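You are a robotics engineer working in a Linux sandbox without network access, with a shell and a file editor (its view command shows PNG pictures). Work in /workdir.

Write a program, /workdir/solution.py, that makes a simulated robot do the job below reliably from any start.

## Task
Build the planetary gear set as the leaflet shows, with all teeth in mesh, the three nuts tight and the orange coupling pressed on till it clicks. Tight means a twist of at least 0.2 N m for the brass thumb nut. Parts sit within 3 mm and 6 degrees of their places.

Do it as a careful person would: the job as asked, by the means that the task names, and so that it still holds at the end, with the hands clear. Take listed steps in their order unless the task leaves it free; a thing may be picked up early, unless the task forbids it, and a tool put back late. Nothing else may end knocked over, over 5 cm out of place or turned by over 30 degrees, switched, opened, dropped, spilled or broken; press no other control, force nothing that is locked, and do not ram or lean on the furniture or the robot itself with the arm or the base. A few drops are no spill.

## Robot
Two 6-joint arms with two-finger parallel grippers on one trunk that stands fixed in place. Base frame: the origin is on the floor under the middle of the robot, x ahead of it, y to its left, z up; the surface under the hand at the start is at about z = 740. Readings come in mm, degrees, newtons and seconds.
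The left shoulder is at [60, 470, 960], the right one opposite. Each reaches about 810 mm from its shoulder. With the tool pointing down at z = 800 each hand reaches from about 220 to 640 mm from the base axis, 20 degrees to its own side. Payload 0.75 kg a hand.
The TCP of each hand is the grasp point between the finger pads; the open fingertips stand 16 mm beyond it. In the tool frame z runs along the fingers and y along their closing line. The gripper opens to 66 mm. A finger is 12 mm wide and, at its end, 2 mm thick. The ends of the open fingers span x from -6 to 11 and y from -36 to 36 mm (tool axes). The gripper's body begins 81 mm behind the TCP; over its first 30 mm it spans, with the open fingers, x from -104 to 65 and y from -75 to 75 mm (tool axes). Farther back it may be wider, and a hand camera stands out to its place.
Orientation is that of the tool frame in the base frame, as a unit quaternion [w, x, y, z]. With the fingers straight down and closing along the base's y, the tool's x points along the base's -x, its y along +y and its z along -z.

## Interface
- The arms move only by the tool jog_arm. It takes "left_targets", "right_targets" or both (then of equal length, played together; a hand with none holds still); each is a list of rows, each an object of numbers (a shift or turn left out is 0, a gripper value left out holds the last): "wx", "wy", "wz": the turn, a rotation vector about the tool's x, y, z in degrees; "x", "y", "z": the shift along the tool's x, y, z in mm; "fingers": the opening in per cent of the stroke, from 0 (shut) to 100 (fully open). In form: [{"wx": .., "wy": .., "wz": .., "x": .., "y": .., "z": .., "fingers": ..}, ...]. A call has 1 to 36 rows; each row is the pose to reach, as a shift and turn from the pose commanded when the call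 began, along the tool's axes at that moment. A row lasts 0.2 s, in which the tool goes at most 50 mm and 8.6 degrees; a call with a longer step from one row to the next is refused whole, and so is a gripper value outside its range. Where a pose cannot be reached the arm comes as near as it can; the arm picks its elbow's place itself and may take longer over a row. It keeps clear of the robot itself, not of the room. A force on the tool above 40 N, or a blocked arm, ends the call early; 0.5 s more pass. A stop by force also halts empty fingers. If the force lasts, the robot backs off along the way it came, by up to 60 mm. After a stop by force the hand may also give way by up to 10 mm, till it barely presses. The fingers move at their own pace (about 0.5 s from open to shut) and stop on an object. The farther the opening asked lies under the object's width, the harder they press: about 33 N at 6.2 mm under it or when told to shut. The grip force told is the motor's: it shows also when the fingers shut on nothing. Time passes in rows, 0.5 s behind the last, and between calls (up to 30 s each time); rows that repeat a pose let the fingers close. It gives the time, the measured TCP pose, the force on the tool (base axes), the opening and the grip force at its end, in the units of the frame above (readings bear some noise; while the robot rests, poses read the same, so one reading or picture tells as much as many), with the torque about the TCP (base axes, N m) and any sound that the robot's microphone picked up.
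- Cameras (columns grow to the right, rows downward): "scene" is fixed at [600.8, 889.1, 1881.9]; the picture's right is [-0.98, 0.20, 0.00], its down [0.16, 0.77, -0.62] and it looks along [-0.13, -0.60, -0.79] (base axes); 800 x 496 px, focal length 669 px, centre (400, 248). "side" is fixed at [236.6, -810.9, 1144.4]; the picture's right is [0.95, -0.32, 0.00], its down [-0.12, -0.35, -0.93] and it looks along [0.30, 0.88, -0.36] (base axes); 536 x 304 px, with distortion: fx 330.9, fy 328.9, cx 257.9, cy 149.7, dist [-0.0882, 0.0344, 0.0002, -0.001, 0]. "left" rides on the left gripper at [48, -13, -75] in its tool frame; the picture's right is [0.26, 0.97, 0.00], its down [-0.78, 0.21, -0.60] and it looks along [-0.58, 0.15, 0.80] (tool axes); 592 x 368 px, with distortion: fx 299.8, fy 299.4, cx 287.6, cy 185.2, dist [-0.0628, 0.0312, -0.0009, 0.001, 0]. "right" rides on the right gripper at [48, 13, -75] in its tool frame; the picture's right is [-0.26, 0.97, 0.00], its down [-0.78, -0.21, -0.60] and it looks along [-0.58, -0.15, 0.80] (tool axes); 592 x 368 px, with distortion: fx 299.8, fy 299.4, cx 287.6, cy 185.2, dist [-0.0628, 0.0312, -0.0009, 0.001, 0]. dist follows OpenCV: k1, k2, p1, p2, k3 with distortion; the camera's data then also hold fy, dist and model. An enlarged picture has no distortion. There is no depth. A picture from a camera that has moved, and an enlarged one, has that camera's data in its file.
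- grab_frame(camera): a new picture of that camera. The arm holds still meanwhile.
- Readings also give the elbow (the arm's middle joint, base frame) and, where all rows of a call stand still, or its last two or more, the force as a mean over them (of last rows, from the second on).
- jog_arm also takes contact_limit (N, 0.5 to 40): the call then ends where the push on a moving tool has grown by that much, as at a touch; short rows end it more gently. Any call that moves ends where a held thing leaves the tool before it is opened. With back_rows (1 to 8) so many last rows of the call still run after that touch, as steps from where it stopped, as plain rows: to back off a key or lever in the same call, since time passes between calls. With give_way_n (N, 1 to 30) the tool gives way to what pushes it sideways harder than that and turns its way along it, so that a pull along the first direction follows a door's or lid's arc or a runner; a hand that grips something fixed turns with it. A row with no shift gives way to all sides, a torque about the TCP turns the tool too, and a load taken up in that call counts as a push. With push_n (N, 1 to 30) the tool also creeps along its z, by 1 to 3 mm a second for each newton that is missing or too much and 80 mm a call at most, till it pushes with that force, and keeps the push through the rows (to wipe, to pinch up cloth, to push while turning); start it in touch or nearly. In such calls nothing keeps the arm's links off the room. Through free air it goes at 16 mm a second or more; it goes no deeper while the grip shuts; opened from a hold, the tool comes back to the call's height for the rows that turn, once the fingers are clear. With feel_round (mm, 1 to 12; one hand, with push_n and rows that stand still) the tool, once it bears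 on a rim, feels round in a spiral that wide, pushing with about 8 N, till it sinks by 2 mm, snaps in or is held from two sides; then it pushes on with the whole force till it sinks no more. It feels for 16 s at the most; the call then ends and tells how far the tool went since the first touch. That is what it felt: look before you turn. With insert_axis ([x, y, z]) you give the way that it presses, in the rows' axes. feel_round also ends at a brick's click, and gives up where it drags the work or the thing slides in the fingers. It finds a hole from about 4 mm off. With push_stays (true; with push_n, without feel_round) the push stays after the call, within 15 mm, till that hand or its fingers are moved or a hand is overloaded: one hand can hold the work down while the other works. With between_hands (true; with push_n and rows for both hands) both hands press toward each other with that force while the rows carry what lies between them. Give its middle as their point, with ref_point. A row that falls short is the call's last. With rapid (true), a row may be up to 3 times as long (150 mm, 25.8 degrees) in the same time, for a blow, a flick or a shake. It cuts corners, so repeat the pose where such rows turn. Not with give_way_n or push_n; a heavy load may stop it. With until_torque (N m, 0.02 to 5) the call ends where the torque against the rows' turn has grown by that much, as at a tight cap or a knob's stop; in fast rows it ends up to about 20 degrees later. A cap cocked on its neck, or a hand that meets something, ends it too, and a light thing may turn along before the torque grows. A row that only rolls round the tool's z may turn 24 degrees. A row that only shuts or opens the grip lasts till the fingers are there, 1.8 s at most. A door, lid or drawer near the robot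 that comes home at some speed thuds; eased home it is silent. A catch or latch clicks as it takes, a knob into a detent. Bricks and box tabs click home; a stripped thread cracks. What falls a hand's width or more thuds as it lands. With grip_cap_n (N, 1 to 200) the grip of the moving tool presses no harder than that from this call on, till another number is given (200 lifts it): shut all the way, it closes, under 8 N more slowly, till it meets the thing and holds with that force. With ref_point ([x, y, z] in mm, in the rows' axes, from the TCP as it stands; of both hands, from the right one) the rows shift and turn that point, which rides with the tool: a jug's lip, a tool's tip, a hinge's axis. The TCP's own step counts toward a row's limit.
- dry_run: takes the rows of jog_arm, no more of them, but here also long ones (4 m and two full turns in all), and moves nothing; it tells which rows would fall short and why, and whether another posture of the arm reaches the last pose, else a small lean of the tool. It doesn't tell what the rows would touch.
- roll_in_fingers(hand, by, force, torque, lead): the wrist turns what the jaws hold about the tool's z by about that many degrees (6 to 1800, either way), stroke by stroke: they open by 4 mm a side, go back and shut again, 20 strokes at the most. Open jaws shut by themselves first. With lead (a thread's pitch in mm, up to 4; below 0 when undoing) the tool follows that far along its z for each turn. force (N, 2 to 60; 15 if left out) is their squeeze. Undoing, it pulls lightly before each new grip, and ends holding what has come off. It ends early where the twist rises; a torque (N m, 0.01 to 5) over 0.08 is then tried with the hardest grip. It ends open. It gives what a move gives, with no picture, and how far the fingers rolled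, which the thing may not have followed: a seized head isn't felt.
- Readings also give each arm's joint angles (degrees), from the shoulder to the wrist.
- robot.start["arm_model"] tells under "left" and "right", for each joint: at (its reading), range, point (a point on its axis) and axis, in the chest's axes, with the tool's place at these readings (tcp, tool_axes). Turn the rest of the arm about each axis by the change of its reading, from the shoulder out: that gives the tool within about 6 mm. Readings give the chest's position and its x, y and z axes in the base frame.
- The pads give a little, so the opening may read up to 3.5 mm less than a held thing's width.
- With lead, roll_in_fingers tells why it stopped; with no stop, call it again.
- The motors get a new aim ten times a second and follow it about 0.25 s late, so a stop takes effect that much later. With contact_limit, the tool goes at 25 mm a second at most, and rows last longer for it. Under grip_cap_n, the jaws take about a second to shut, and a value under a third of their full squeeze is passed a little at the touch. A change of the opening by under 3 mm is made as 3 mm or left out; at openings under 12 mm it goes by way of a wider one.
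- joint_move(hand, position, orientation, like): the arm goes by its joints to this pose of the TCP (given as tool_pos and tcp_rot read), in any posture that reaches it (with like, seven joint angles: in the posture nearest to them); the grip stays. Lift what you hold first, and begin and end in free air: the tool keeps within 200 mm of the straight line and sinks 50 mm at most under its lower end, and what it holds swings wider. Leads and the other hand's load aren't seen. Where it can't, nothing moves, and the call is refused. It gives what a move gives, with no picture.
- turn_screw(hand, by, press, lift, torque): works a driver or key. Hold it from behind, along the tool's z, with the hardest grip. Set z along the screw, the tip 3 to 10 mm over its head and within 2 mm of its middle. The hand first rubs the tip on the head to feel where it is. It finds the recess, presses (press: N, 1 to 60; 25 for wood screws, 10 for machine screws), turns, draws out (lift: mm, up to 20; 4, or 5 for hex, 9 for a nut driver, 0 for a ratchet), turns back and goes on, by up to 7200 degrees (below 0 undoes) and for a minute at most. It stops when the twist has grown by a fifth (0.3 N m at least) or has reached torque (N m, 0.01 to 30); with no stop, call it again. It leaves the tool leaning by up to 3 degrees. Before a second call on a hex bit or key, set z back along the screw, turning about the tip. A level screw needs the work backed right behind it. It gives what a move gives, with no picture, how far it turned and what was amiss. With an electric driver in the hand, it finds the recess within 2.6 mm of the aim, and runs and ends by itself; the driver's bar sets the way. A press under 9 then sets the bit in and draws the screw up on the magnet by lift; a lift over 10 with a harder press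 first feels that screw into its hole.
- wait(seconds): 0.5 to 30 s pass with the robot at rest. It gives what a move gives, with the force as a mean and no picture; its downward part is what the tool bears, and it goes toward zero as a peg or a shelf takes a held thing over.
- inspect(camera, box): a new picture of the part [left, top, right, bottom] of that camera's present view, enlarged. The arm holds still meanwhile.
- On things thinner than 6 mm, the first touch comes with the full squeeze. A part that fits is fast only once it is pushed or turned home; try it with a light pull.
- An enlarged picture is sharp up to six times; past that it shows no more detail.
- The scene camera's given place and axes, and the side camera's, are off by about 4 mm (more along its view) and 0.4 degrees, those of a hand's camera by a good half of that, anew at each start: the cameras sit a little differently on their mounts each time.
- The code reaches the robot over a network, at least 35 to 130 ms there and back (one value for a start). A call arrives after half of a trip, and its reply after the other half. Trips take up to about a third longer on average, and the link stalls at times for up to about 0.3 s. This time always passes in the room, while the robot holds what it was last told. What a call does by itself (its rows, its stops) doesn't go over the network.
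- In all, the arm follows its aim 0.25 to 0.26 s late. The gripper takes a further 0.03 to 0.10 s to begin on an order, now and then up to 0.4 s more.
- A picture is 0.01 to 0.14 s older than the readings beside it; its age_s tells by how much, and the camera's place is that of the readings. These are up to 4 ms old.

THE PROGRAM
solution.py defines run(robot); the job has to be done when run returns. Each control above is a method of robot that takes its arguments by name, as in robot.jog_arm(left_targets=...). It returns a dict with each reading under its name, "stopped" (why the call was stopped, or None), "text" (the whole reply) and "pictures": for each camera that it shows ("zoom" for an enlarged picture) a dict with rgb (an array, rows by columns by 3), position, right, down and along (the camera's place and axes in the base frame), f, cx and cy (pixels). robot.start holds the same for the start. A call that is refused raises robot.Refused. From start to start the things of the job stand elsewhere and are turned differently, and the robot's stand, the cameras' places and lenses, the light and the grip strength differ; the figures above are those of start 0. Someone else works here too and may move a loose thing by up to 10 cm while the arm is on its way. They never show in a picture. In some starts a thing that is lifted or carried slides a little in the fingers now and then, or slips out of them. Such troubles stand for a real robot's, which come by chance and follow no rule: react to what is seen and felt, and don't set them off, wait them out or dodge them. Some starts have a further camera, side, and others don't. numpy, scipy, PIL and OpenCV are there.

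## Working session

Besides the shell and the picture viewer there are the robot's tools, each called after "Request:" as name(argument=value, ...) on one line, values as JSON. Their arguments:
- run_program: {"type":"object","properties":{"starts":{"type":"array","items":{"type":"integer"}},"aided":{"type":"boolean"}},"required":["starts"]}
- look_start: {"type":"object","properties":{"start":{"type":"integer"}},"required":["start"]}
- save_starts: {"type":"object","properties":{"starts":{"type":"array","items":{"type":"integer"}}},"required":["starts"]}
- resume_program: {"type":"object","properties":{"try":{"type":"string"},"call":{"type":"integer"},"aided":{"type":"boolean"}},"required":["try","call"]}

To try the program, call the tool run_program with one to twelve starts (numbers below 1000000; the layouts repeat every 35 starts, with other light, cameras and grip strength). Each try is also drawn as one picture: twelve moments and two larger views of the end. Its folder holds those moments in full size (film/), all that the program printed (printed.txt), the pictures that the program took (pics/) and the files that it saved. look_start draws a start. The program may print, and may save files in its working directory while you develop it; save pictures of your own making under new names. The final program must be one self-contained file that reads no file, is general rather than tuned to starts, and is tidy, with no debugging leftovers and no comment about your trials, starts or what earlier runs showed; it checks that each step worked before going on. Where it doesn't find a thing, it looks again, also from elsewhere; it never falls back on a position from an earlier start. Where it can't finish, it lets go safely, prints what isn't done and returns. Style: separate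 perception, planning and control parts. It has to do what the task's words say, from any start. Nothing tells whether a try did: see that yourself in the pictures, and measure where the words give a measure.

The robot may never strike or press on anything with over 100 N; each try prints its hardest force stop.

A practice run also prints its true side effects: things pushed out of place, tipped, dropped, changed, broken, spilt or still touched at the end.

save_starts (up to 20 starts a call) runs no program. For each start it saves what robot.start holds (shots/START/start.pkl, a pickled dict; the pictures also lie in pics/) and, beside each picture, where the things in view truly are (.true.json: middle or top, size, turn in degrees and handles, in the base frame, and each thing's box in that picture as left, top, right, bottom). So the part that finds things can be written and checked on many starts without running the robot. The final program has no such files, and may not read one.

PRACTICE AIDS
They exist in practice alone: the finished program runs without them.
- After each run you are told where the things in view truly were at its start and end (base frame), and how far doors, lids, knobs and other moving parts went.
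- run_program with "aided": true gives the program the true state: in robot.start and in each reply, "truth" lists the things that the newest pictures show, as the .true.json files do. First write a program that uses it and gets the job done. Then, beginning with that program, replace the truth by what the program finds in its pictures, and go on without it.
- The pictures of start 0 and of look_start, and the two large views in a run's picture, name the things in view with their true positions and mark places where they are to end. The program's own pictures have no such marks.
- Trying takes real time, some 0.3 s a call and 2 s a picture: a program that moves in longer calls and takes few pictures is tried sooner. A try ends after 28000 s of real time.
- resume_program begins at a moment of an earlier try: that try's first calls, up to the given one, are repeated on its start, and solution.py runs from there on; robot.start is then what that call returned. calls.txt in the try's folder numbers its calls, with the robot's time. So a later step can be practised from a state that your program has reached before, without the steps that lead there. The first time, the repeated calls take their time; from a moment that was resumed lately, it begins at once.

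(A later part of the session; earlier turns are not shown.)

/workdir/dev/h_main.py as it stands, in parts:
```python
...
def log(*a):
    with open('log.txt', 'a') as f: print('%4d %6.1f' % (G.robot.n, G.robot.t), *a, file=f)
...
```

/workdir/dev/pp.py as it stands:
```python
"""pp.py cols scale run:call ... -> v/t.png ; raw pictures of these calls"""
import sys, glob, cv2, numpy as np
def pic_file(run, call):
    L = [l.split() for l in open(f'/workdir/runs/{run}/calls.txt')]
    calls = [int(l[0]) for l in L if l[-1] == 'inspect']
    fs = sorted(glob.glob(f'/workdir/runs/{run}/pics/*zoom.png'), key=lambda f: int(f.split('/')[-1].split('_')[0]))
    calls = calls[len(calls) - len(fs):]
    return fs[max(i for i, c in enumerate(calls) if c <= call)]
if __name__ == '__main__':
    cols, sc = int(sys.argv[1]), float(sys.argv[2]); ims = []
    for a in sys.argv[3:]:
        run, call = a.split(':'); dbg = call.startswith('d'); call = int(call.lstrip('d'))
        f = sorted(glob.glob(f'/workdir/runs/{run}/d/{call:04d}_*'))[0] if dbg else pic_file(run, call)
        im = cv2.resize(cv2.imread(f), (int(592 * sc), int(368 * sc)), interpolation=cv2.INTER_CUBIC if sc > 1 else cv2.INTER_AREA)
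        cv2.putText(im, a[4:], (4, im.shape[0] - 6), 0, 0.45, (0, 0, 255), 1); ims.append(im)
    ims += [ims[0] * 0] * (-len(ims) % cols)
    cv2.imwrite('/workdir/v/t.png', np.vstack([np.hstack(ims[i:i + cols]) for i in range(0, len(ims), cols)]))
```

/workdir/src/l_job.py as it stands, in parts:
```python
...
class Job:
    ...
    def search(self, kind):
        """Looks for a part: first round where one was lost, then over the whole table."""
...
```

```bash
cd /workdir; cat src/j_arm.py; cat src/d_parts.py
```

```text
# ======================================================================== control

class Arm:
    """One arm with its gripper and camera. It is told true poses, and makes up for the joints' sag and friction."""

    STIFFNESS = np.array([1.05, 4.0, 4.0, 1.0, 2.5, 0.5])        # of the joints, in N m a degree

    def __init__(self, robot, model):
        self.robot, self.model, self.side = robot, model, model.side
        start = robot.start['pictures'][self.side]
        self.lens = float(start['f']), np.array([start['cx'], start['cy']]), np.array(start['rgb'].shape[1::-1])
        self.extra_sag, self.extra_friction, self.sounds = np.zeros(6), np.zeros(6), []
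        self.note(robot.start)
        self.lose_track()

    def read_pose(self, reply):
        w, x, y, z = reply[self.side + '_tcp_rot']
        return pose(Rotation.from_quat([x, y, z, w]).as_matrix(), reply[self.side + '_tool_pos'])

    def note(self, reply):
        self.reply, self.joints = reply, solve_joints(self.side, self.read_pose(reply))
        self.width, self.force = reply[self.side + '_gripper_width'], np.array(reply[self.side + '_wrist_force'])
        self.sounds += re.findall(r'\w+', str(reply.get('heard', '')))

    @property
    def tool(self):
        return self.model.tool(self.joints)

    def droop(self, joints):
        """How far each joint sags from its command, and how far friction makes it trail."""
        load = shoulder_load(self.side, joints)
        sag = np.array([0, 0.139 * load + 0.06, 0.35, 0, 0, 0]) + self.extra_sag
        friction = np.array([0.12, 0.315 + 0.062 * abs(load), 0.3, 0.1, 0.25, 0.15]) + self.extra_friction
        return sag, np.maximum(friction, 0.03)

    def lose_track(self, stopped=False):
        """Guesses the commanded pose after a call that changed it by itself."""
        sag = 0 if stopped else self.droop(self.joints)[0]
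        self.command, self.tracked = chain(self.side, self.joints - sag)[0], False

    def anchor(self):
        """In free air: tells the commanded pose outright, so that it is known again."""
        if not self.tracked:
            x, y, z, w = Rotation.from_matrix(self.command[:3, :3]).as_quat()
            try:
                self.note(self.robot.joint_move(hand=self.side, position=self.command[:3, 3].tolist(),
                                                orientation=[float(w), float(x), float(y), float(z)]))
                self.tracked = True
            except self.robot.Refused:
                pass

    def send(self, commands, opening=None, **options):
        """Plays commanded poses as rows; gives the reason if the call was stopped."""
        steps = []
        for command in commands:
            steps += between(steps[-1] if steps else self.command, command, 48, 8.3)
        for first in range(0, len(steps), 36):
            rows = [dict(zip(('x', 'y', 'z', 'wx', 'wy', 'wz'), pose_twist(inverse(self.command) @ step).tolist()))
                    for step in steps[first:first + 36]]
            if opening is not None:
                rows[0]['fingers'] = float(np.clip(100 * opening / STROKE, 0, 100))
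            self.note(self.robot.jog_arm(**{self.side + '_targets': rows}, **options))
            self.command = steps[first:first + 36][-1]
            if self.reply['stopped']:
                self.lose_track(stopped=True)
                return self.reply['stopped']
            if 'out of reach' in self.reply['text']:
                self.lose_track()
                return 'out of reach'
        return None

    def lead_for(self, joints, force):
        """How far the joints' commands must lead for the fingertips to push with this force."""
        tool, points, axes = chain(self.side, joints)
        return np.cross(axes, apply(tool, Gripper.PINCH) - points) @ force / 1000 / self.STIFFNESS

    def follow(self, path, free=True, forces=None, **options):
        """Takes the tool along true poses, a row each, pushing with the given forces if any.

        Moves in free air teach the arm its sag and friction.
        """
        sag, friction = self.droop(self.joints)
        last = self.joints
        way = np.clip((solve_joints(self.side, self.command) + sag - last) / friction, -1, 1)
        commands = []
        for tool, force in zip(path, itertools.repeat(np.zeros(3)) if forces is None else forces):
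            goal = self.model.joints_for(self.model.bent(tool, 6))
            (sag, friction), lead = self.droop(goal), self.lead_for(goal, force)
            way, last = np.clip(way + (goal - last) / 0.04, -1, 1), goal
            commands.append(chain(self.side, goal - sag + lead + np.clip(way + lead / 0.07, -1, 1) * friction)[0])
        stopped = self.send(commands, **options)
        if free and forces is None and not stopped and within_limits(last) and np.abs(self.joints - last).max() < 5:
            miss = (self.joints - last) * (np.abs(way) > 0.99)
            scatter = np.clip(miss, -0.3, 0.3)
            self.extra_sag = np.clip(self.extra_sag + 0.3 * scatter + 0.8 * (miss - scatter), -4, 4)
            self.extra_friction = np.clip(self.extra_friction - 0.08 * scatter * way, -0.4, 0.5)
        return stopped

    def glide(self, goal, step=12.0, **options):
        """Moves straight to a pose, slowing down toward its end."""
        start = self.tool
        near = between(goal, start, min(step, 4.0), 1.5)[0]
        return self.follow(between(start, near, step) + between(near, goal, 2.0, 0.8), **options)

    def grip(self, opening, **options):
        """Moves the fingers alone."""
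        return self.send([self.command], opening, **options)

    def look(self, points=None, margin=0.1):
        """A picture from the hand's camera, enlarged round the given points."""
        focal, centre, size = self.lens
        low, high = np.zeros(2), size
        if points is not None:
            seen = apply(inverse(self.tool @ self.model.mount), points)
            pixels = np.clip(seen[:, :2] / np.maximum(seen[:, 2:], 1) * focal + centre, 0, size)
            low, high = pixels.min(0), pixels.max(0)
        box = size * np.clip(np.max((high - low) / size) * (1 + 2 * margin), 1 / 6, 1)
        corner = np.clip((low + high - box) / 2, 0, size - box)
        reply = self.robot.inspect(camera=self.side, box=[int(v) for v in np.r_[corner, corner + box]])
        picture = Picture(reply['pictures']['zoom'], self.model, self.width)
        self.joints = picture.joints
        return picture


STUDS = [polar(66, angle)[:2] for angle in (60, 180, 300)]
PIN_HOLES = [polar(30, angle)[:2] for angle in (0, 120, 240)]
BLOCK_HOLES = {(-87.5, 0, 4): 5.4, (-53.5, 0, 4): 5.4, (-19.5, 0, 4): 5.4, (50.3, 0, 4): 10.4}     # floor: radius


def eared_disc(low, high, bore=0.0, hole=3.35):
    """The outline that housing, ring gear and cover share: a round wall with an ear for each stud."""
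    shape = Shape().solid(56, low, high, bore=bore)
    for stud in STUDS:
        angle = bearing_of(stud)
        shape.arc(56, high, start=angle + 12, end=angle + 108, count=20)
        shape.arc(9.9, high, stud, angle - 90, angle + 90, count=8).arc(hole, high, stud, count=8)
        shape.solid(10, low, high, stud, bore=hole).solid(6.5, low, high, stud * 56 / 66)
    return shape


def housing_shape():
    shape = eared_disc(0, 53.9, bore=46, hole=3).post(56, 14, 51, count=4)
    shape.arc(46, 53.9, count=60).arcs((46, 30.1), (21.4, 34.7), (25.7, 35.8), count=24)
    shape.solid(25.7, 30, 35.8, bore=21.6).slab(-88, 80, -80, 80, 12)
    for stud in STUDS:
        shape.post(3, 57, 97, stud, count=8).arc(1.95, 101, stud, count=6).solid(3, 54, 101, stud)
    return shape


def spider(shape, hub, end, low, high):
    """Adds the three arms of the carrier or its top."""
    for hole in PIN_HOLES:
        along = pose(about_z(bearing_of(hole)))
        for side in (-end, end):
            shape.line(apply(along, [hub, side, high]), apply(along, [27, side, high]), count=5)
        shape.solid(end, low, high, hole * 0.5).solid(end - 2, low, high, hole * 0.6)
    return shape


def carrier_shape():
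    shape = Shape().arcs((4, 44.1), (6, 41), (10, 24.7), count=18).post(6, 26, 40, count=4)
    shape.solid(6, 25, 41).solid(4, 41, 44.1).solid(10, 0, 24.7).solid(16, 10, 15.2)
    for hole in PIN_HOLES:
        shape.arc(5.15, 22.1, hole, count=12).arc(6.2, 23.1, hole, count=12).arc(10.05, 22.7, hole, count=20)
        shape.post(10, 11, 21, hole, count=3).solid(10, 10, 22.7, hole, bore=6.2)
    return spider(shape, 15, 9.5, 10, 15.2)


def carrier_top_shape():
    shape = Shape().arcs((9.5, 9.2), (15.05, 8.9), (9.5, 0.5), count=28).solid(15, 0, 8.9, bore=9.5)
    for hole in PIN_HOLES:
        angle = bearing_of(hole)
        shape.arc(5.45, 3.7, hole, count=16).arc(9.5, 3.7, hole, angle - 90, angle + 90, count=12)
        shape.solid(9.5, 0, 3.7, hole, bore=5.45)
        along = pose(about_z(angle))
        for side in (-9.5, 9.5):
            shape.line(apply(along, [14, side, 3.7]), apply(along, [30, side, 3.7]), count=5)
        shape.solid(7.5, 0, 3.7, hole * 0.57)
    return shape


def bearing_shape(bore, radius, height, seal):
    shape = Shape().arcs((bore + 0.75, height), (seal[0], height), (seal[1], height), (radius - 1.05, height))
    shape.arcs((radius, height - 1), (radius, 0.9), (bore, 0.9), count=24).post(radius, 2, height - 2, count=3)
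    return shape.solid(radius, 0.9, height - 1, bore=bore)


def pin_shape():
    shape = Shape().arcs((3.55, 33), (5, 30.8), (5, 1.5), count=24).post(5, 3, 29, count=10)
    return shape.solid(5, 1.5, 30.8).solid(3.55, 0, 33)


def bush_shape():
    shape = Shape().arcs((5.35, 17.1), (7.2, 16.6), (11, 1.6)).post(7.2, 3, 15, count=5)
    return shape.solid(7.2, 0, 16.6, bore=5.3).solid(11, 0, 1.6, bore=7)


def planet_shape():
    shape = Shape().arcs((8.25, 15.2), (12.4, 15.2), count=40).arc(7.45, 1.7, count=16)
    return shape.solid(12.4, 0, 15.2, bore=7.6).solid(17, 0, 12, bore=13)


def ring_shape():
    return eared_disc(0, 18, bore=47.4).arc(47.4, 18, count=60).solid(48, 0, 15, bore=43.6)


def sun_shape():
    shape = Shape().arcs((3.1, 70.9), (4.7, 68.6), (6.4, 59.8), (7.4, 58.4), (8.5, 20.8), count=20)
    shape.arc(12.4, 15.1, count=40).post(7.4, 23, 57, count=8)
    shape.solid(3.1, 68, 70.9).solid(4.7, 58, 68.6).solid(7.4, 20, 58.4).solid(8.5, 15, 20.8)
    return shape.solid(12.4, 0, 15.1).solid(17, 0, 12, bore=13)


def cover_shape():
    shape = eared_disc(0, 19.3).arcs((8.95, 27.2), (17.7, 31.2), (22.9, 31.6)).arc(23, 19.4, count=20)
    return shape.solid(23, 19, 31.6, bore=17.8).solid(18, 19, 27.2, bore=9)


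def nut_shape():
    shape = Shape().arcs((3.35, 15), (12, 15), count=36).post(12.9, 6, 13.5, count=4)
    return shape.solid(12.9, 6, 14, bore=3.3).solid(12, 5, 15, bore=3.3).solid(8.5, 0, 5, bore=3.3)


def coupling_shape():
    shape = Shape().arcs((17, 26), (19, 24), (19, 14), count=40).post(19, 15, 23, count=3)
    return shape.solid(17, 24, 26).solid(19, 14, 24).solid(11, 0, 14)


def parts_block_shape():
    shape = Shape().slab(-107.5, 107.5, -26, 26, 16)
    for floor, radius in BLOCK_HOLES.items():
        shape.arc(radius, 16, floor, count=int(radius) + 6).solid(radius + 11, 0, 16, floor, bore=radius)
    return shape


class Kind:
    """A kind of thing.

    grip: the width that the fingers hold and the height of their tips on the part;
    seat: the height of its foot in the housing;
    catches: the heights over its seat at which it may catch on its way down;
    period: the turn after which its outline is the same (0 for round parts);
    teeth: their number, on a gear that must be turned to mesh; weight: in newtons;
    hue: the logarithms of red and of blue over green on its top, counted from the table's.
    """

    def __init__(self, name, shape, grip=None, seat=0.0, catches=(), period=0, teeth=0, count=1,
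                 weight=0.8, hue=(-0.13, 0.25)):
        self.name, self.shape, self.grip, self.seat, self.catches = name, shape, grip, seat, catches
        self.period, self.teeth, self.count, self.weight, self.hue = period, teeth, count, weight, hue
        self.pitch = 360 / teeth if teeth else period
        self.radius = float(np.linalg.norm(shape.crown[:, :2], axis=1).max())
        self.height = float(shape.crown[:, 2].max())
        self.sway = 0.25 * self.radius               # how far its rim may drop when it slips in the fingers
        self.bounds = np.array([polar(self.radius, angle, z) for angle in range(0, 360, 45) for z in (0, self.height)])
        self.whole_shape, self.rests = shape, []

    def may_topple(self, tilts, underside):
        """Tells the tilts at which such a part comes to rest after a fall, and the edges that then show besides."""
        self.whole_shape = underside.include(self.shape, pose())
        self.rests = [about_y(tilt) @ about_z(60) for tilt in tilts]

    def resting(self, rotation, spot):
        """The pose of such a part that touches the table, turned like this, with its middle over a spot."""
        lowest = (np.vstack(self.shape.hulls) @ rotation[2]).min(initial=0.0)
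        return pose(rotation, [*(spot - rotation[:, 2] * self.height / 2)[:2], TABLE - lowest])


HOUSING = Kind('gear housing', housing_shape(), (10, 42), period=360, weight=0)
PARTS_BLOCK = Kind('parts block', parts_block_shape(), period=360, hue=(-0.5, 0.5))
LARGE_BEARING = Kind('large bearing', bearing_shape(10, 21, 12, (13.3, 17.8)), (42, 6.5), 30, (5.8,))
CARRIER = Kind('planet carrier', carrier_shape(), (12, 29), 31, (11,), period=120, weight=1.9)
PIN = Kind('planet pin', pin_shape(), (10, 20), 46.5, (7.6,), count=3)
BUSH = Kind('bronze bush', bush_shape(), (14.4, 7), 54.2, (25,), count=3, hue=(0.17, -0.35))
PLANET = Kind('planet gear', planet_shape(), (33, 4), 56, (23, 15.4), teeth=15, count=3)
RING = Kind('ring gear', ring_shape(), (12, 5), 54, (47, 17.5), period=120, weight=5.8)
SUN = Kind('sun gear shaft', sun_shape(), (14.8, 34), 55.4, (18.8, 15), teeth=15, weight=1.8)
CARRIER_TOP = Kind('carrier top', carrier_top_shape(), (30, 4.2), 71.4, (55, 7.7), period=120)
COVER = Kind('housing cover', cover_shape(), (46, 22), 71.5, (40, 29), period=120, weight=3.4, hue=(-0.38, 0.12))
SMALL_BEARING = Kind('small bearing', bearing_shape(7.5, 17.5, 11, (10.55, 14.65)), (35, 5.3), 99.2, (28, 17),
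                     hue=(0.55, 0.03))
NUT = Kind('thumb nut', nut_shape(), (25.5, 4), 90.9, (12.5,), count=3, hue=(0.06, -0.55))
COUPLING = Kind('orange coupling', coupling_shape(), (38, 15), 116.4, (11,), hue=(0.22, -0.12))
TOP_HOLE = Kind('hole of the carrier top', Shape().solid(9.5, 0, 3.7), (0, 2))
LEAFLET = [LARGE_BEARING, CARRIER, PIN, BUSH, PLANET, RING, SUN, CARRIER_TOP, COVER, SMALL_BEARING, NUT, COUPLING]
FLAT = [RING, CARRIER_TOP, COVER]                   # after a fall they may lean on other things
CARRIER.may_topple((33.7,), Shape())
PIN.may_topple((90,), Shape())
BUSH.may_topple((104, 180), Shape().arcs((11, 0), (5.35, 0)))
SUN.may_topple((102,), Shape())
NUT.may_topple((50, 90, 180), Shape().arcs((3.8, 0), (8.5, 0), (12, 5)))
COUPLING.may_topple((60, 90, 180), Shape().arcs((5.9, 0), (10.4, 0), (11, 14)).post(11, 2, 12))
TOPPLED = 27.0                                      # the tilt beyond which a part no longer stands on its foot
RIDGES = (11.0, 13.4, 14.4, 15.4), 15.15            # radii on a gear's hub and on its teeth's ridges; their height
THREAD_PITCH = 1.0
NUT_TORQUE = 0.3                                    # N m as read, of which the wrist's own friction takes up to 0.08


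class Thing:
    """One part, where it was last seen."""

    def __init__(self, kind, placed):
        self.kind, self.pose, self.mounted = kind, placed, False
        self.failures = []                          # the arms and headings with which a step failed on it

    def gap_to(self, point):
        """How far, seen from above, a point lies from this thing."""
        return float(np.linalg.norm(self.crown[:, :2] - point[:2], axis=1).min())

    @property
    def position(self):
        return self.pose[:3, 3]

    @property
    def toppled(self):
        return self.kind not in FLAT and tilt_of(self.pose) > TOPPLED

    @property
    def shape(self):
        return self.kind.whole_shape if self.toppled else self.kind.shape

    @property
    def crown(self):
        return apply(self.pose, self.kind.shape.crown)

    @property
    def bounds(self):
        return apply(self.pose, self.kind.bounds)
```

```bash
cd /workdir; python dev/pp.py 3 0.9 053_start125:228 053_start125:238 053_start125:240 053_start125:244 053_start125:247 053_start125:250 053_start125:268 053_start125:d268 053_start125:285
```

```text
(no output)
```

View /workdir/v/t.png

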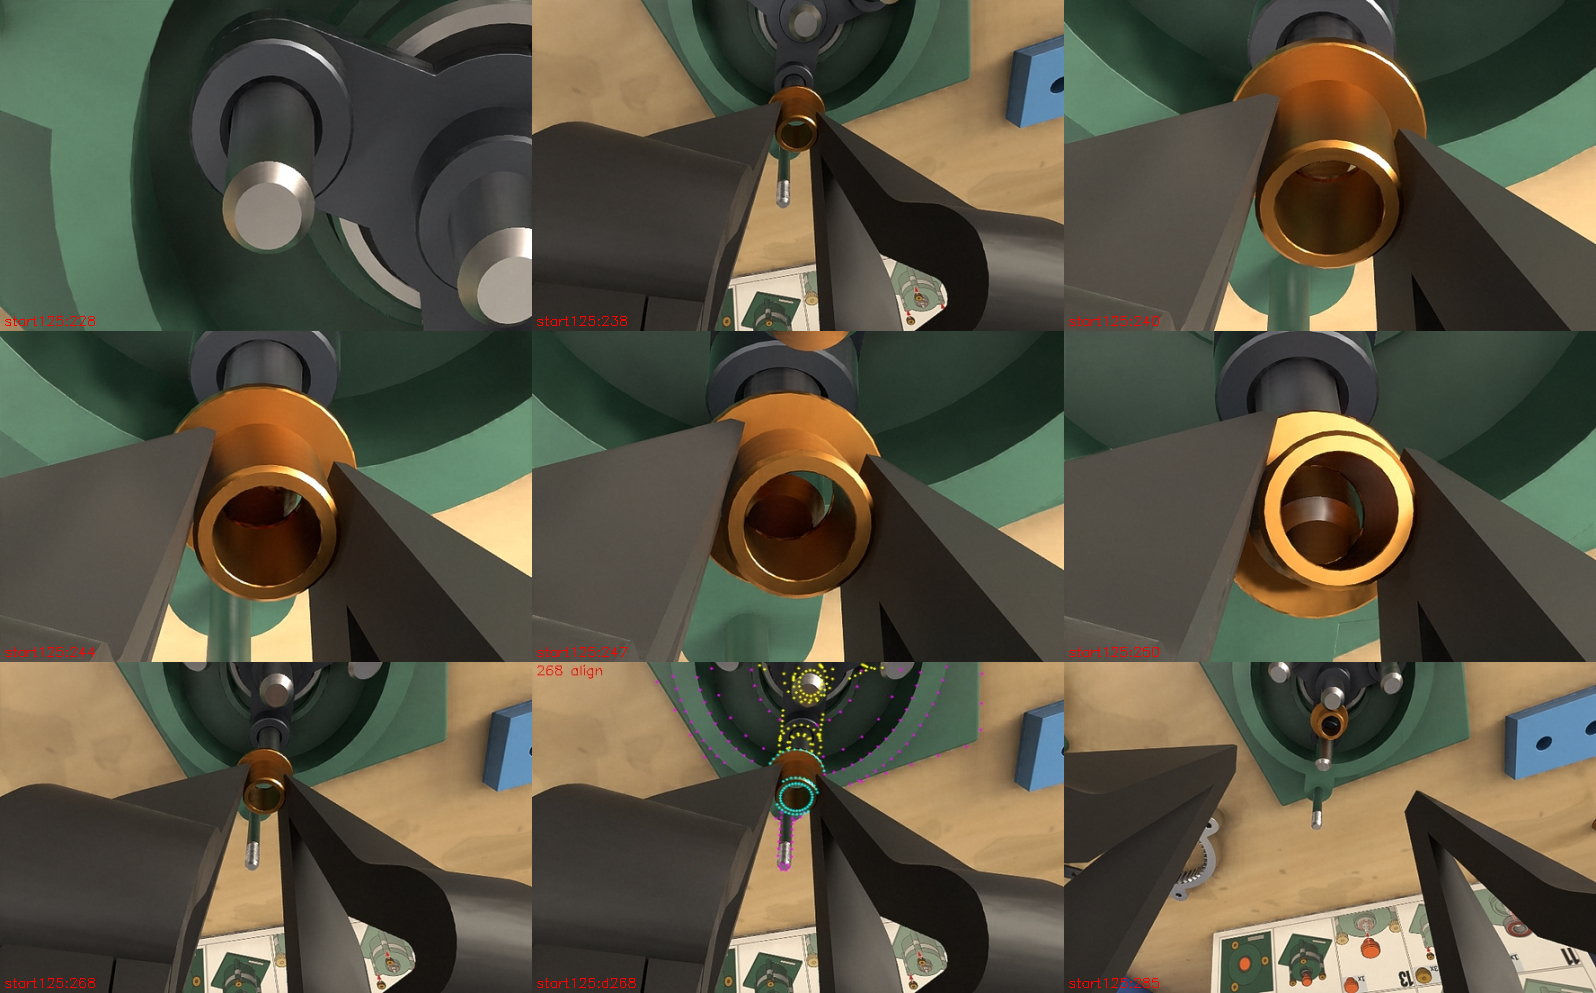

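```bash
cd /workdir; cat > /tmp/st.py <<'E'
import glob,re,collections
for name in ('bronze bush','planet gear','planet pin'):
    n=0; w=[]
    for f in sorted(glob.glob('runs/04[6-9]_*/log.txt')+glob.glob('runs/05*/log.txt')):
        if '053_start125' in f: continue
        cur=None; blocks=[]
        for l in open(f):
            if re.search(r' (MOUNT|CARRY|DRAG|SEARCH|RELAY) ',l):
                cur=[l] if 'MOUNT' in l and name in l else None
                if cur: blocks.append(cur)
            elif cur is not None: cur.append(l)
        for b in blocks:
            n+=1
            k=sum('! work' in l for l in b)
            if k or any('MISHAP' in l for l in b): w.append((f[5:-8],b[0].split()[0],k,[l.split('MISHAP')[1].strip()[-25:] for l in b if 'MISHAP' in l]))
    print(name,n,len(w))
    for x in w:
        if x[2]: print('  ',x)
E
python /tmp/st.py; cat src/l_job.py
```

```text
bronze bush 208 13
   ('047_start75', '434', 1, [])
   ('049_start85', '291', 1, [])
   ('049_start86', '353', 3, [])
   ('050_start87', '293', 3, [])
   ('052_start110', '585', 4, ['bush caught on its way in'])
   ('053_start116', '296', 1, [])
planet gear 227 31
   ('046_start60', '396', 1, [])
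   ('046_start60', '436', 1, ['does not sit in its place'])
   ('046_start61', '582', 1, [])
   ('047_start79', '270', 1, [])
   ('047_start79', '318', 1, [])
   ('049_start81', '325', 1, [])
   ('049_start85', '399', 1, [])
   ('049_start86', '384', 6, ['gear caught on its way in'])
   ('049_start86', '428', 6, ['does not sit in its place'])
   ('049_start86', '569', 5, ['gear caught on its way in'])
   ('049_start86', '614', 6, ['gear caught on its way in'])
   ('049_start86', '664', 5, ['gear caught on its way in'])
   ('049_start86', '714', 4, ['gear caught on its way in'])
   ('049_start86', '756', 2, ['gear caught on its way in'])
   ('049_start86', '796', 2, ['gear caught on its way in'])
   ('049_start86', '831', 2, ['gear caught on its way in'])
   ('049_start86', '867', 4, ['gear caught on its way in'])
   ('050_start91', '724', 1, [])
   ('050_start98', '579', 1, [])
   ('050_start99', '447', 1, [])
   ('050_start99', '490', 1, [])
   ('053_start115', '400', 1, ['does not sit in its place'])
   ('053_start119', '276', 1, [])
planet pin 215 12
   ('047_start73', '332', 1, [])
   ('049_start108', '401', 1, ['does not sit in its place'])
   ('049_start86', '280', 1, [])


# ======================================================================== the job

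class Unfinished(Exception):
    """The job cannot go on."""


class Job:
    """The order of the work, and what to do when a step fails."""

    CALIBRATION_VIEWS = [(260, 20, 35, 30, 0), (260, 10, -35, -30, 0), (230, 0, 0, 50, -15),
                         (230, 0, 0, -50, 15), (250, 35, 0, 0, 0)]

    def __init__(self, robot):
        models = [ArmModel(side) for side in ('left', 'right')]
        self.bench = Bench(models)
        self.hands = [Builder(robot, model, self.bench) for model in models]
        self.hands[0].partner, self.hands[1].partner = self.hands[::-1]
        self.builder, self.shaken = None, False

    def sight_housing(self, hand, aims):
        """Searches for the housing round these points; gives a picture of it and its fit."""
        for aim, swing in itertools.product(aims, (0, 25)):
            for _ in range(2):
                if not hand.view(np.array([*aim[:2], TABLE + 20]), 340, 0, swing):
                    break
                picture = hand.look()
                spots = [picture.on_level(picture.pixels(patch.spot), TABLE + 25)
                         for patch in green_patches(picture)[:3]]
                fits = [fit_housing(picture, self.bench.assembly_shape(), upright([*spot[:2], TABLE]), 55)
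                        for spot in spots]
                if not fits:
                    break
                fit = max(fits, key=merit_of)
                if fit.score > 0.62 and fit.count > 200:
                    return picture, fit
                aim = spots[0]
        raise Unfinished('the housing was not found')

    def calibrate(self, hand):
        """Measures the housing from several sides, which tells the errors of the arm and its camera."""
        bench = self.bench
        aims = [(500, 90), (500, -150), (500, 300)]
        picture, fit = self.sight_housing(hand, [bench.housing.position] + aims if bench.housing else aims)
        if not bench.housing:
            bench.place_housing(fit.pose)
        bench.learn(picture, fit)
        for manner in self.CALIBRATION_VIEWS:
            if hand.view(bench.housing.position + UP * 50, *manner):
                picture = hand.look(ball(bench.housing.position + UP * 45, 95), 0.12)
                fit = fit_housing(picture, HOUSING.shape, bench.housing.pose, 35, (-4, 0, 4))
                if fit.score > 0.55 and fit.count > 150:
                    bench.learn(picture, fit)

    def survey(self, hand, distance, patience, sought=None):
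        """Looks over the table on this arm's side, each time from where most of it is still unseen.

        What known things hide is looked at as often as patience tells. It ends when all sought kinds are found.
        """
        table, sign = self.bench.table, np.sign(SHOULDERS[hand.side][1])
        share = TableMap.WORK_AREA & (sign * TableMap.CELLS[..., 1] > -20)
        if hand.width < STROKE - 2:
            hand.park()
        wide = hand.look()
        views = [(view, table.would_search(wide, view @ hand.model.mount) & share)
                 for view in survey_views(hand.model, distance)]
        while sought is None or set(sought) & set(self.bench.missing()):
            wanted = ~table.searched & (table.looks < patience)
            gains = np.array([np.sum(cells & wanted) * TableMap.CELL ** 2 for _, cells in views])
            if gains.max() < (1500 if sought else 7000):
                break
            ways = [np.abs(hand.model.joints_for(view) - hand.joints).max() for view, _ in views]
            hand.travel(views[int(np.argmax(gains / np.add(ways, 150)))][0], STROKE)
            hand.scan()

    def set_up(self):
        for hand in self.hands:
            hand.park()
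        for hand in self.hands:
            self.calibrate(hand)
            self.survey(hand, 380, 1)
        self.bench.table.conclude(self.bench.things)
        for hand in self.hands[::-1]:
            if self.bench.missing():
                self.survey(hand, 330, 2, self.bench.missing())
        for kind in self.bench.missing():
            self.search(kind)
        self.bench.table.conclude(self.bench.things)
        self.builder = choose_builder(self.hands, self.bench)
        return True

    def search_holes(self):
        """Looks whether a pin stands in the parts block; it hardly shows there, as it mirrors the block's colour."""
        bench = self.bench
        for (floor, _), swing in itertools.product(bench.holes()[::-1], (0, 30)):
            hand = min(self.hands, key=lambda hand: reach_of(hand.side, floor))
            if PIN in bench.missing() and hand.view(floor, 260, 0, swing):
                fit = bench.fit_standing(hand.look(ball(floor + UP * 16, 35)), PIN, upright(floor), 10, (0,))
                if fit.score > 0.55 and fit.count > 40 and fit.pose[2, 3] > TABLE + 2:
                    bench.add(Thing(PIN, fit.pose))

    def search_housing(self, kind):
        """Looks whether a flat part lies on the housing or leans against it."""
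        bench, middle = self.bench, self.bench.housing.position + UP * 50
        for swing in (0, 30):
            if kind in bench.missing() and self.builder.view(middle, 300, -6, swing):
                picture = self.builder.look(ball(middle, 170), 0.0)
                fit = fit_leaning(picture, kind, bench.housing, middle, 140, (8, 35, 60, 90))
                if fit.score > 0.6 and fit.count > 0.5 * len(kind.shape.points) and fit.pose[2, 3] > TABLE + 3:
                    bench.add(Thing(kind, fit.pose))

    def search(self, kind):
        """Looks for a part: first round where one was lost, then over the whole table."""
        bench = self.bench
        bench.table.search_anew()
        for thing in [thing for thing in bench.lost if thing.kind is kind]:
            bench.lost.remove(thing)
            for distance, swing in ((330, 0), (300, 40), (300, -40)):
                hand = min(self.hands, key=lambda hand: reach_of(hand.side, thing.position) - 60 * (not hand.parked))
                if kind in bench.missing() and hand.view(np.array([*thing.position[:2], TABLE]), distance, -6, swing):
                    hand.scan()
        if kind is PIN:
            self.search_holes()
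        if kind in FLAT and kind in bench.fallen and self.builder:
            self.search_housing(kind)
        for distance in (380, 270):
            bench.table.search_anew()
            for hand in sorted(self.hands, key=lambda hand: hand.parked):
                if kind in bench.missing():
                    self.survey(hand, distance, 2, [kind])

    def find_housing_again(self, hand):
        bench = self.bench
        for swing in (25, -25):
            hand.view(bench.housing.position + UP * 50, 260, 0, swing)
            picture = hand.look(bench.housing.bounds, 0.15)
            fit = fit_housing(picture, bench.assembly_shape(), bench.housing.pose, 30, range(-30, 31, 4))
            if fit.score < 0.55:
                picture, fit = self.sight_housing(hand, [bench.housing.position])
            if swing > 0:
                bench.place_housing(fit.pose)
            bench.learn(picture, fit)

    def check_housing(self):
        """Makes sure that the housing still stands where it did."""
        bench = self.bench
        self.builder.view(bench.housing.position + UP * 50, 240)
        fit = bench.see_assembly(self.builder.look(bench.housing.bounds))
        if fit.score < 0.45 or bench.drift_of(fit) > 1.2:
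            self.find_housing_again(self.builder)

    def drag(self, plan):
        hand, thing, shift = plan.arm, plan.thing, plan.goal[:3, 3] - plan.thing.position
        if thing is self.bench.housing:
            if self.bench.see_assembly(hand.hover(thing, plan.grasp)).score < 0.4:
                return self.find_housing_again(hand)
        else:
            hand.find_again(thing, plan.grasp)
        hand.close_on(thing, plan.grasp)
        hand.pull(thing, shift)
        if thing is self.bench.housing:
            self.find_housing_again(hand)

    def perform(self, plan):
        actions = {'mount': plan.arm.mount, 'carry': plan.arm.carry, 'drag': self.drag, 'rake': plan.arm.rake}
        try:
            actions[plan.action](plan)
        except Mishap:
            plan.thing.failures.append((plan.arm.side, plan.grasp.heading))
            self.shaken |= plan.action == 'mount' and (plan.thing.kind.radius > 50 or len(plan.thing.failures) > 1)
            raise

    def bring_housing(self):
        """Takes a step toward having the housing where the builder reaches all of it; tells whether it is there."""
        for self.builder in (self.builder, self.builder.partner):
            if plan := next_step(plan_housing, self.hands, self.builder, self.bench):
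                if plan.action:
                    self.perform(plan)
                return not plan.action
        raise Unfinished('the housing cannot be brought within reach')

    def advance(self, kind):
        """Takes a step toward mounting a part of this kind."""
        bench = self.bench
        if self.shaken:
            self.check_housing()
            self.shaken = False
        if kind in bench.missing() and not bench.loose(kind):
            self.search(kind)
        if plan := cheapest(plan_righting(self.hands, bench, thing) for thing in bench.toppled()):
            return self.perform(plan)
        if kind in (RING, NUT) and (plan := plan_fetching(self.hands, self.builder, bench)):
            return self.perform(plan)
        if not bench.loose(kind):
            raise Unfinished(f'no {kind.name} was found standing')
        things = [thing for thing in bench.loose(kind) if bench.in_housing(thing)] or bench.loose(kind)
        plan = next_step(plan_part, self.hands, self.builder, bench, things)
        if not plan:
            raise Unfinished(f'the {kind.name} cannot be taken')
        ring_is_next = kind is RING and plan.action == 'mount' and not bench.in_housing(plan.thing)
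        if not ring_is_next or self.builder.check_mesh():
            self.perform(plan)

    def put_down(self):
        """Sets whatever a hand still holds down on the table."""
        for hand in self.hands:
            if thing := hand.held:
                thing.pose = hand.tool @ hand.hold
                clear = self.bench.housing.position[2] + thing.kind.seat + thing.kind.catches[0] + 10
                hand.rise(max(15.0, (clear - thing.position[2]) * self.bench.in_housing(thing)), 4)
                cost, place = resting_place(hand.model, self.bench, thing, hand.hold, np.eye(3))
                if cost == math.inf and thing.toppled:
                    cost, place = resting_place(hand.model, self.bench, thing, hand.hold, thing.pose[:3, :3])
                if place is None:
                    raise Unfinished(f'there is no room to set the {thing.kind.name} down')
                hand.set_down(place)

    def attempt(self, step, *arguments):
        """Clears up after what went wrong before, then tries a step; gives what the step tells."""
        try:
            self.put_down()
            while self.bench.lost:
                self.search(self.bench.lost[0].kind)
            return step(*arguments)
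        except Mishap as mishap:
            print(f'Trying again: {mishap}.')
            return False

    def remaining(self):
        return [kind for kind in LEAFLET if len(self.bench.mounted(kind)) < kind.count]

    def build(self):
        if not self.builder and not any(self.attempt(self.set_up) for _ in range(3)):
            raise Unfinished('the table could not be looked over')
        if len(self.bench.mounted()) == 1 and not any(self.attempt(self.bring_housing) for _ in range(16)):
            raise Unfinished('the housing does not come within reach')
        steps = collections.Counter()
        while self.remaining():
            kind = self.remaining()[0]
            steps[kind] += 1
            if steps[kind] > 14 + 4 * kind.count:
                raise Unfinished(f'the {kind.name} failed too often')
            self.attempt(self.advance, kind)

    def finish(self):
        """Lets go safely and takes the hands out of the way."""
        for step in [self.put_down] + [hand.park for hand in sorted(self.hands, key=lambda hand: hand.parked)]:
            try:
                step()
            except (Mishap, Unfinished) as trouble:
                print(f'While letting go, {trouble}.')


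def run(robot):
    job = Job(robot)
    try:
        job.build()
    except (Unfinished, Mishap, robot.Refused) as trouble:
        print(f'Stopping: {trouble}.')
    job.finish()
    left = [kind.name for kind in job.remaining()]
    print('Not mounted: ' + ', '.join(left) + '.' if left else 'The gear set is built.')
```

```bash
cd /workdir; cat src/h_bench.py
```

```text
class Bench:
    """What is known about the things on the table, and how pictures keep it up to date."""

    TURNING = (CARRIER, PIN, BUSH, PLANET, CARRIER_TOP)

    def __init__(self, models):
        self.calibration = Calibration(models)
        self.housing, self.things, self.table = None, [], TableMap()
        self.lost = []                              # the parts that went missing, each where it was last known
        self.fallen = set()                         # the kinds of which a part went missing, and so may have toppled
        self.stuck = []                             # the parts for which no way off their place is known

    def place_housing(self, roughly):
        """Takes note of a new place of the housing."""
        self.calibration.housing_moved(roughly)
        if not self.housing:
            self.housing = Thing(HOUSING, self.calibration.housing)
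            self.housing.mounted = True
            self.things.append(self.housing)
        self.move_group(self.assembly(), self.housing, self.calibration.housing)

    def learn(self, picture, fit):
        """Takes a measurement of the housing into the calibration."""
        self.calibration.add(picture.model, picture.joints, inverse(picture.camera) @ fit.pose, fit.information)
        self.move_group(self.mounted(), self.housing, self.calibration.housing)

    def drift_of(self, fit):
        """How far a fit of the housing puts its wall from where it was taken to be."""
        x, y, *_, yaw = pose_twist(inverse(self.calibration.housing) @ fit.pose)
        return math.hypot(x, y) + abs(yaw)

    def lose(self, thing):
        self.things.remove(thing)
        self.lost.append(thing)
        self.fallen.add(thing.kind)

    def set_mounted(self, thing):
        thing.mounted = True
        if len(self.mounted(thing.kind)) == thing.kind.count:
            self.things = [other for other in self.things if other.mounted or other.kind is not thing.kind]

    def in_housing(self, thing):
        return thing.position[2] > TABLE + 20 and np.linalg.norm((thing.position - self.housing.position)[:2]) < 80

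    def add(self, new, beside=()):
        """Takes in a thing that was found. It replaces what was thought to stand there, but not what is beside it."""
        def gives_way(thing):
            if PARTS_BLOCK in (thing.kind, new.kind):
                return thing.kind is new.kind
            twin = thing.kind is new.kind and np.linalg.norm(thing.position - new.position) < 24
            return not thing.mounted and thing not in beside and (twin or min(map(thing.gap_to, new.crown[::3])) < 2.5)

        replaced = list(filter(gives_way, self.things))
        if new.kind in self.missing() or all(thing.kind is new.kind for thing in replaced):
            self.things = [thing for thing in self.things if thing not in replaced] + [new]

    def imagine(self, things):
        """This bench with other things on it, for planning."""
        bench = copy.copy(self)
        bench.things = things
        return bench

    def loose(self, kind=None):
        kinds, toppled = [kind] if kind else LEAFLET, self.toppled()
        return [thing for thing in self.things if not thing.mounted and thing.kind in kinds and thing not in toppled]

    def toppled(self):
        return [thing for thing in self.things if thing.toppled and not self.in_housing(thing)]

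    def missing(self):
        return [kind for kind in LEAFLET + [PARTS_BLOCK]
                if sum(thing.kind is kind for thing in self.things) < kind.count]

    def movable(self):
        return [thing for thing in self.loose() if thing not in self.stuck]

    def holes(self):
        """The floor and the radius of each hole in the parts block."""
        return [(apply(thing.pose, floor), radius) for thing in self.things if thing.kind is PARTS_BLOCK
                for floor, radius in BLOCK_HOLES.items()]

    def floor_under(self, point):
        return max([TABLE] + [floor[2] for floor, radius in self.holes()
                              if np.linalg.norm((point - floor)[:2]) < radius + 2])

    def mounted(self, *kinds):
        return [thing for thing in self.things if thing.mounted and (not kinds or thing.kind in kinds)]

    def assembly(self):
        """The housing with all that lies in it, mounted or not."""
        return [thing for thing in self.things if thing.mounted or self.in_housing(thing)]

    def obstacles(self, *but):
        return np.vstack([thing.crown for thing in self.things if thing not in but] + [np.zeros((0, 3))])

    def hiders(self, *but, near=None):
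        return [(thing.kind.shape, thing.pose) for thing in self.things if thing not in but
                and (near is None or np.linalg.norm(thing.position[:2] - near[:2]) < 80 + thing.kind.radius)]

    def meshing_yaw(self, kind):
        """The turn at which a gear's teeth mesh as the carrier stands; the ring has a tooth in line with each stud."""
        housing = yaw_of(self.housing.pose)
        return housing + (4 if kind is SUN else -2) * (yaw_of(self.mounted(CARRIER)[0].pose) - housing)

    def slots(self, kind):
        """The free places in the housing for this kind of part."""
        if kind is PIN:
            carrier = self.mounted(CARRIER)[0]
            spots = [(apply(carrier.pose, [*hole, 22]), carrier) for hole in PIN_HOLES]
        elif kind in (BUSH, PLANET):
            spots = [(apply(pin.pose, [0, 0, pin.kind.height]), pin)
                     for pin in self.mounted(PIN if kind is BUSH else BUSH)]
        elif kind is NUT:
            spots = [(apply(self.housing.pose, [*stud, 101]), self.housing) for stud in STUDS]
        else:
            base = {SUN: CARRIER, CARRIER_TOP: CARRIER, SMALL_BEARING: SUN, COUPLING: SUN}.get(kind, HOUSING)
            spots = [(apply(thing.pose, [0, 0, thing.kind.height]), thing) for thing in self.mounted(base)]
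        yaw = self.meshing_yaw(kind) if kind.teeth else yaw_of(spots[0][1].pose) + (60 if kind is CARRIER else 0)
        return [upright([x, y, self.housing.position[2] + kind.seat], yaw) for (x, y, _), _ in spots
                if all(math.hypot(x - other.position[0], y - other.position[1]) > 12 for other in self.mounted(kind))]

    def slot_near(self, kind, goal):
        """The free place that is nearest to a goal, turned as nearly like the goal as the part allows."""
        slot = min(self.slots(kind), key=lambda slot: np.linalg.norm((slot - goal)[:3, 3]))
        yaw = yaw_of(goal) + (wrap(yaw_of(slot) - yaw_of(goal), kind.pitch) if kind.pitch else 0)
        return pose(aligning(UP, self.housing.pose[:3, 2]) @ about_z(yaw), slot[:3, 3])

    def move_group(self, group, lead, placed):
        change = twist_pose(pose_twist(placed @ inverse(lead.pose)))
        for thing in group:
            thing.pose = change @ thing.pose

    def shape_of(self, group, lead):
        """The shape of several things together, in the frame of one of them."""
        shape = Shape()
        for thing in group:
            relative = inverse(lead.pose) @ thing.pose
            shape.include(thing.kind.shape, upright(relative[:3, 3], yaw_of(relative)))
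        return shape

    def assembly_shape(self):
        return self.shape_of(self.assembly(), self.housing) if self.housing else HOUSING.shape

    def fit_group(self, picture, group, lead, start, spread):
        hiders = self.hiders(*group, near=lead.position)
        return picture.refine(self.shape_of(group, lead), start, looseness(spread), hiders,
                              reaches=(2.5, 1.5, 0.8, 0.5, 0.3))

    def see_assembly(self, picture, learn=False):
        """Sets the housing, with all that is in it, to where this picture shows it; then finds the carrier's turn."""
        fixed = [thing for thing in self.mounted() if thing.kind not in self.TURNING]
        self.move_group(self.mounted(), self.housing, self.calibration.housing)
        fit = self.fit_group(picture, fixed, self.housing, self.housing.pose, (1, 1, 0.7, 0.15, 0.15, 0.4))
        if learn and fit.score > 0.5 and fit.count > 120:
            if self.drift_of(fit) > 0.9:
                self.place_housing(fit.pose)
            self.learn(picture, fit)
        if fit.score > 0.3:
            self.move_group(self.mounted(), self.housing, fit.pose)
        if self.mounted(CARRIER) and not self.mounted(COVER):
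            self.see_carrier(picture)
        return fit

    def see_carrier(self, picture):
        """Fits the carrier with what rides on it. It turns at a touch, so other turns are tried if need be."""
        def fit_at(angle):
            centred = self.housing.pose @ upright([0, 0, CARRIER.seat], yaw + angle)
            return self.fit_group(picture, group, carrier, centred, (0.2, 0.2, 0.3, 0.3, 0.3, 3))

        group, carrier = self.mounted(*self.TURNING), self.mounted(CARRIER)[0]
        yaw = yaw_of(inverse(self.housing.pose) @ carrier.pose)
        fit = fit_at(0)
        if fit.score < 0.55:
            other = max(map(fit_at, range(-27, 28, 6)), key=merit_of)
            if other.count > 60 and other.score > max(0.5, fit.score + 0.12):
                fit = other
        if fit.score > 0.3:
            self.move_group(group, carrier, fit.pose)
        return fit

    def see_mounted(self, picture, thing, expected):
        """Fits a part near its place in the housing; it may still stand too high, or ride on one side."""
        kind, hiders = thing.kind, self.hiders(thing, near=expected[:3, 3])
        starts = [thing.pose] + [shifted(expected, UP * height) for height in np.arange(0, kind.catches[0] + 5, 2.0)]
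        if kind is CARRIER_TOP:
            starts += [expected @ pose(turn(polar(8.5, angle + 30)), 3.7 * UP) for angle in range(0, 360, 60)]
        fits = [picture.refine(kind.shape, start, looseness((0.7, 0.7, 2, 2, 2, 5)), hiders) for start in starts]
        return picture.turn_to_teeth(kind, max(fits, key=merit_of), hiders)

    def fit_standing(self, picture, kind, guess, reach, turns, but=None):
        """Fits a thing that stands within reach of the guess: on the table, or askew on something else."""
        hiders, grain = self.hiders(but, near=guess[:3, 3]), 2.0 if kind.period else 1.0
        guesses = [guess @ pose(about_z(angle)) for angle in turns]
        fits = []
        for start in picture.slide(kind.shape, guesses, reach, hiders, keep=4, grain=grain):
            flat = upright([*start[:2, 3], self.floor_under(start[:3, 3])], yaw_of(start))
            loose = looseness((5, 5, 0.5, 0.15, 0.15, 5))
            fits.append(picture.refine(kind.shape, start, loose, hiders, flat, (2, 1.2, 0.8, 0.5, 0.3, 0.3)))
            on_block = any(thing.kind is PARTS_BLOCK and thing.gap_to(start[:3, 3]) < kind.radius
                           for thing in self.things)
            if kind in LEAFLET and (on_block or kind in FLAT and guess[2, 3] > TABLE + 2):
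                loose = looseness((5, 5, 3, 6, 6, 5) if kind.radius > 25 else (5, 5, 3, 0.5, 0.5, 5))
                fit = picture.refine(kind.shape, start, loose, hiders, flat, (4, 3, 2, 1.5, 1.2, 0.8, 0.5, 0.3, 0.3))
                fits.append(fit._replace(score=fit.score - 0.03))
        return max(fits, key=merit_of, default=no_fit(guess))

    def fit_toppled(self, picture, kind, rests, spot, reach, turns, but=None):
        """Fits a part that lies on the table in one of these ways, within reach of a spot."""
        if kind in (PIN, SUN):
            return picture.match_steel(kind, rests[0], spot, reach, turns,
                                       [thing for thing in self.things if thing is not but])
        hiders, fits = self.hiders(but, near=spot), [no_fit(upright(spot))]
        for rest in rests:
            guesses = [kind.resting(about_z(angle) @ rest, spot) for angle in turns]
            for start in picture.slide(kind.whole_shape, guesses, reach, hiders, keep=4, grain=1.5):
                loose = looseness((5, 5, 0.5, 1, 1, 8), start, upright(start[:3, 3]))
                fits.append(picture.refine(kind.whole_shape, start, loose, hiders,
                                           reaches=(2.5, 1.8, 1.2, 0.8, 0.5, 0.3, 0.3)))
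        return max(fits, key=merit_of)

    def see_loose(self, picture, thing):
        """Fits a part near the place where it was last seen."""
        if self.in_housing(thing):
            self.see_assembly(picture)
            return self.see_mounted(picture, thing, self.slot_near(thing.kind, thing.pose))
        if thing.toppled:
            rests, middle = [thing.pose[:3, :3]], thing.bounds.mean(0)
            return self.fit_toppled(picture, thing.kind, rests, middle, 14, (-12, -6, 0, 6, 12), thing)
        turns = (-6, -3, 0, 3, 6) if thing.kind.period else (0,)
        return self.fit_standing(picture, thing.kind, thing.pose, 14, turns, thing)

    def see_held(self, picture, thing, hold):
        """Fits the part in the fingers; hold is its pose in the tool's frame as last known."""
        pinch = picture.tool @ pose(position=Gripper.PINCH)
        hiders = self.hiders(thing, near=(picture.tool @ hold)[:3, 3])
        slips = [(0, 0, 0), (0, 0, 6), (0, 0, -6), (-3, 0, 0), (3, 0, 0), (0, 0, 12), (0, 0, -12),
                 *itertools.product((-3, 3), (0,), (8, -8))]
        if thing.kind is RING:
            slips += itertools.product((0,), (6, -6, 12, -12), (0, 8, -8))
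        fits = []
        for slide, droop, tip in slips:
            expected = pinch @ twist_pose([0, 0, slide, droop, tip, 0]) @ inverse(pinch) @ picture.tool @ hold
            fits.append(picture.refine(thing.shape, expected, looseness((1.5, 1, 1.5, 1.5, 2.5, 2), expected, pinch),
                                       hiders, reaches=(2.5, 1.8, 1.2, 0.8, 0.5, 0.3, 0.3)))
            if fits[-1].score > 0.65:
                break
        return picture.turn_to_teeth(thing.kind, max(fits, key=merit_of), hiders)
```

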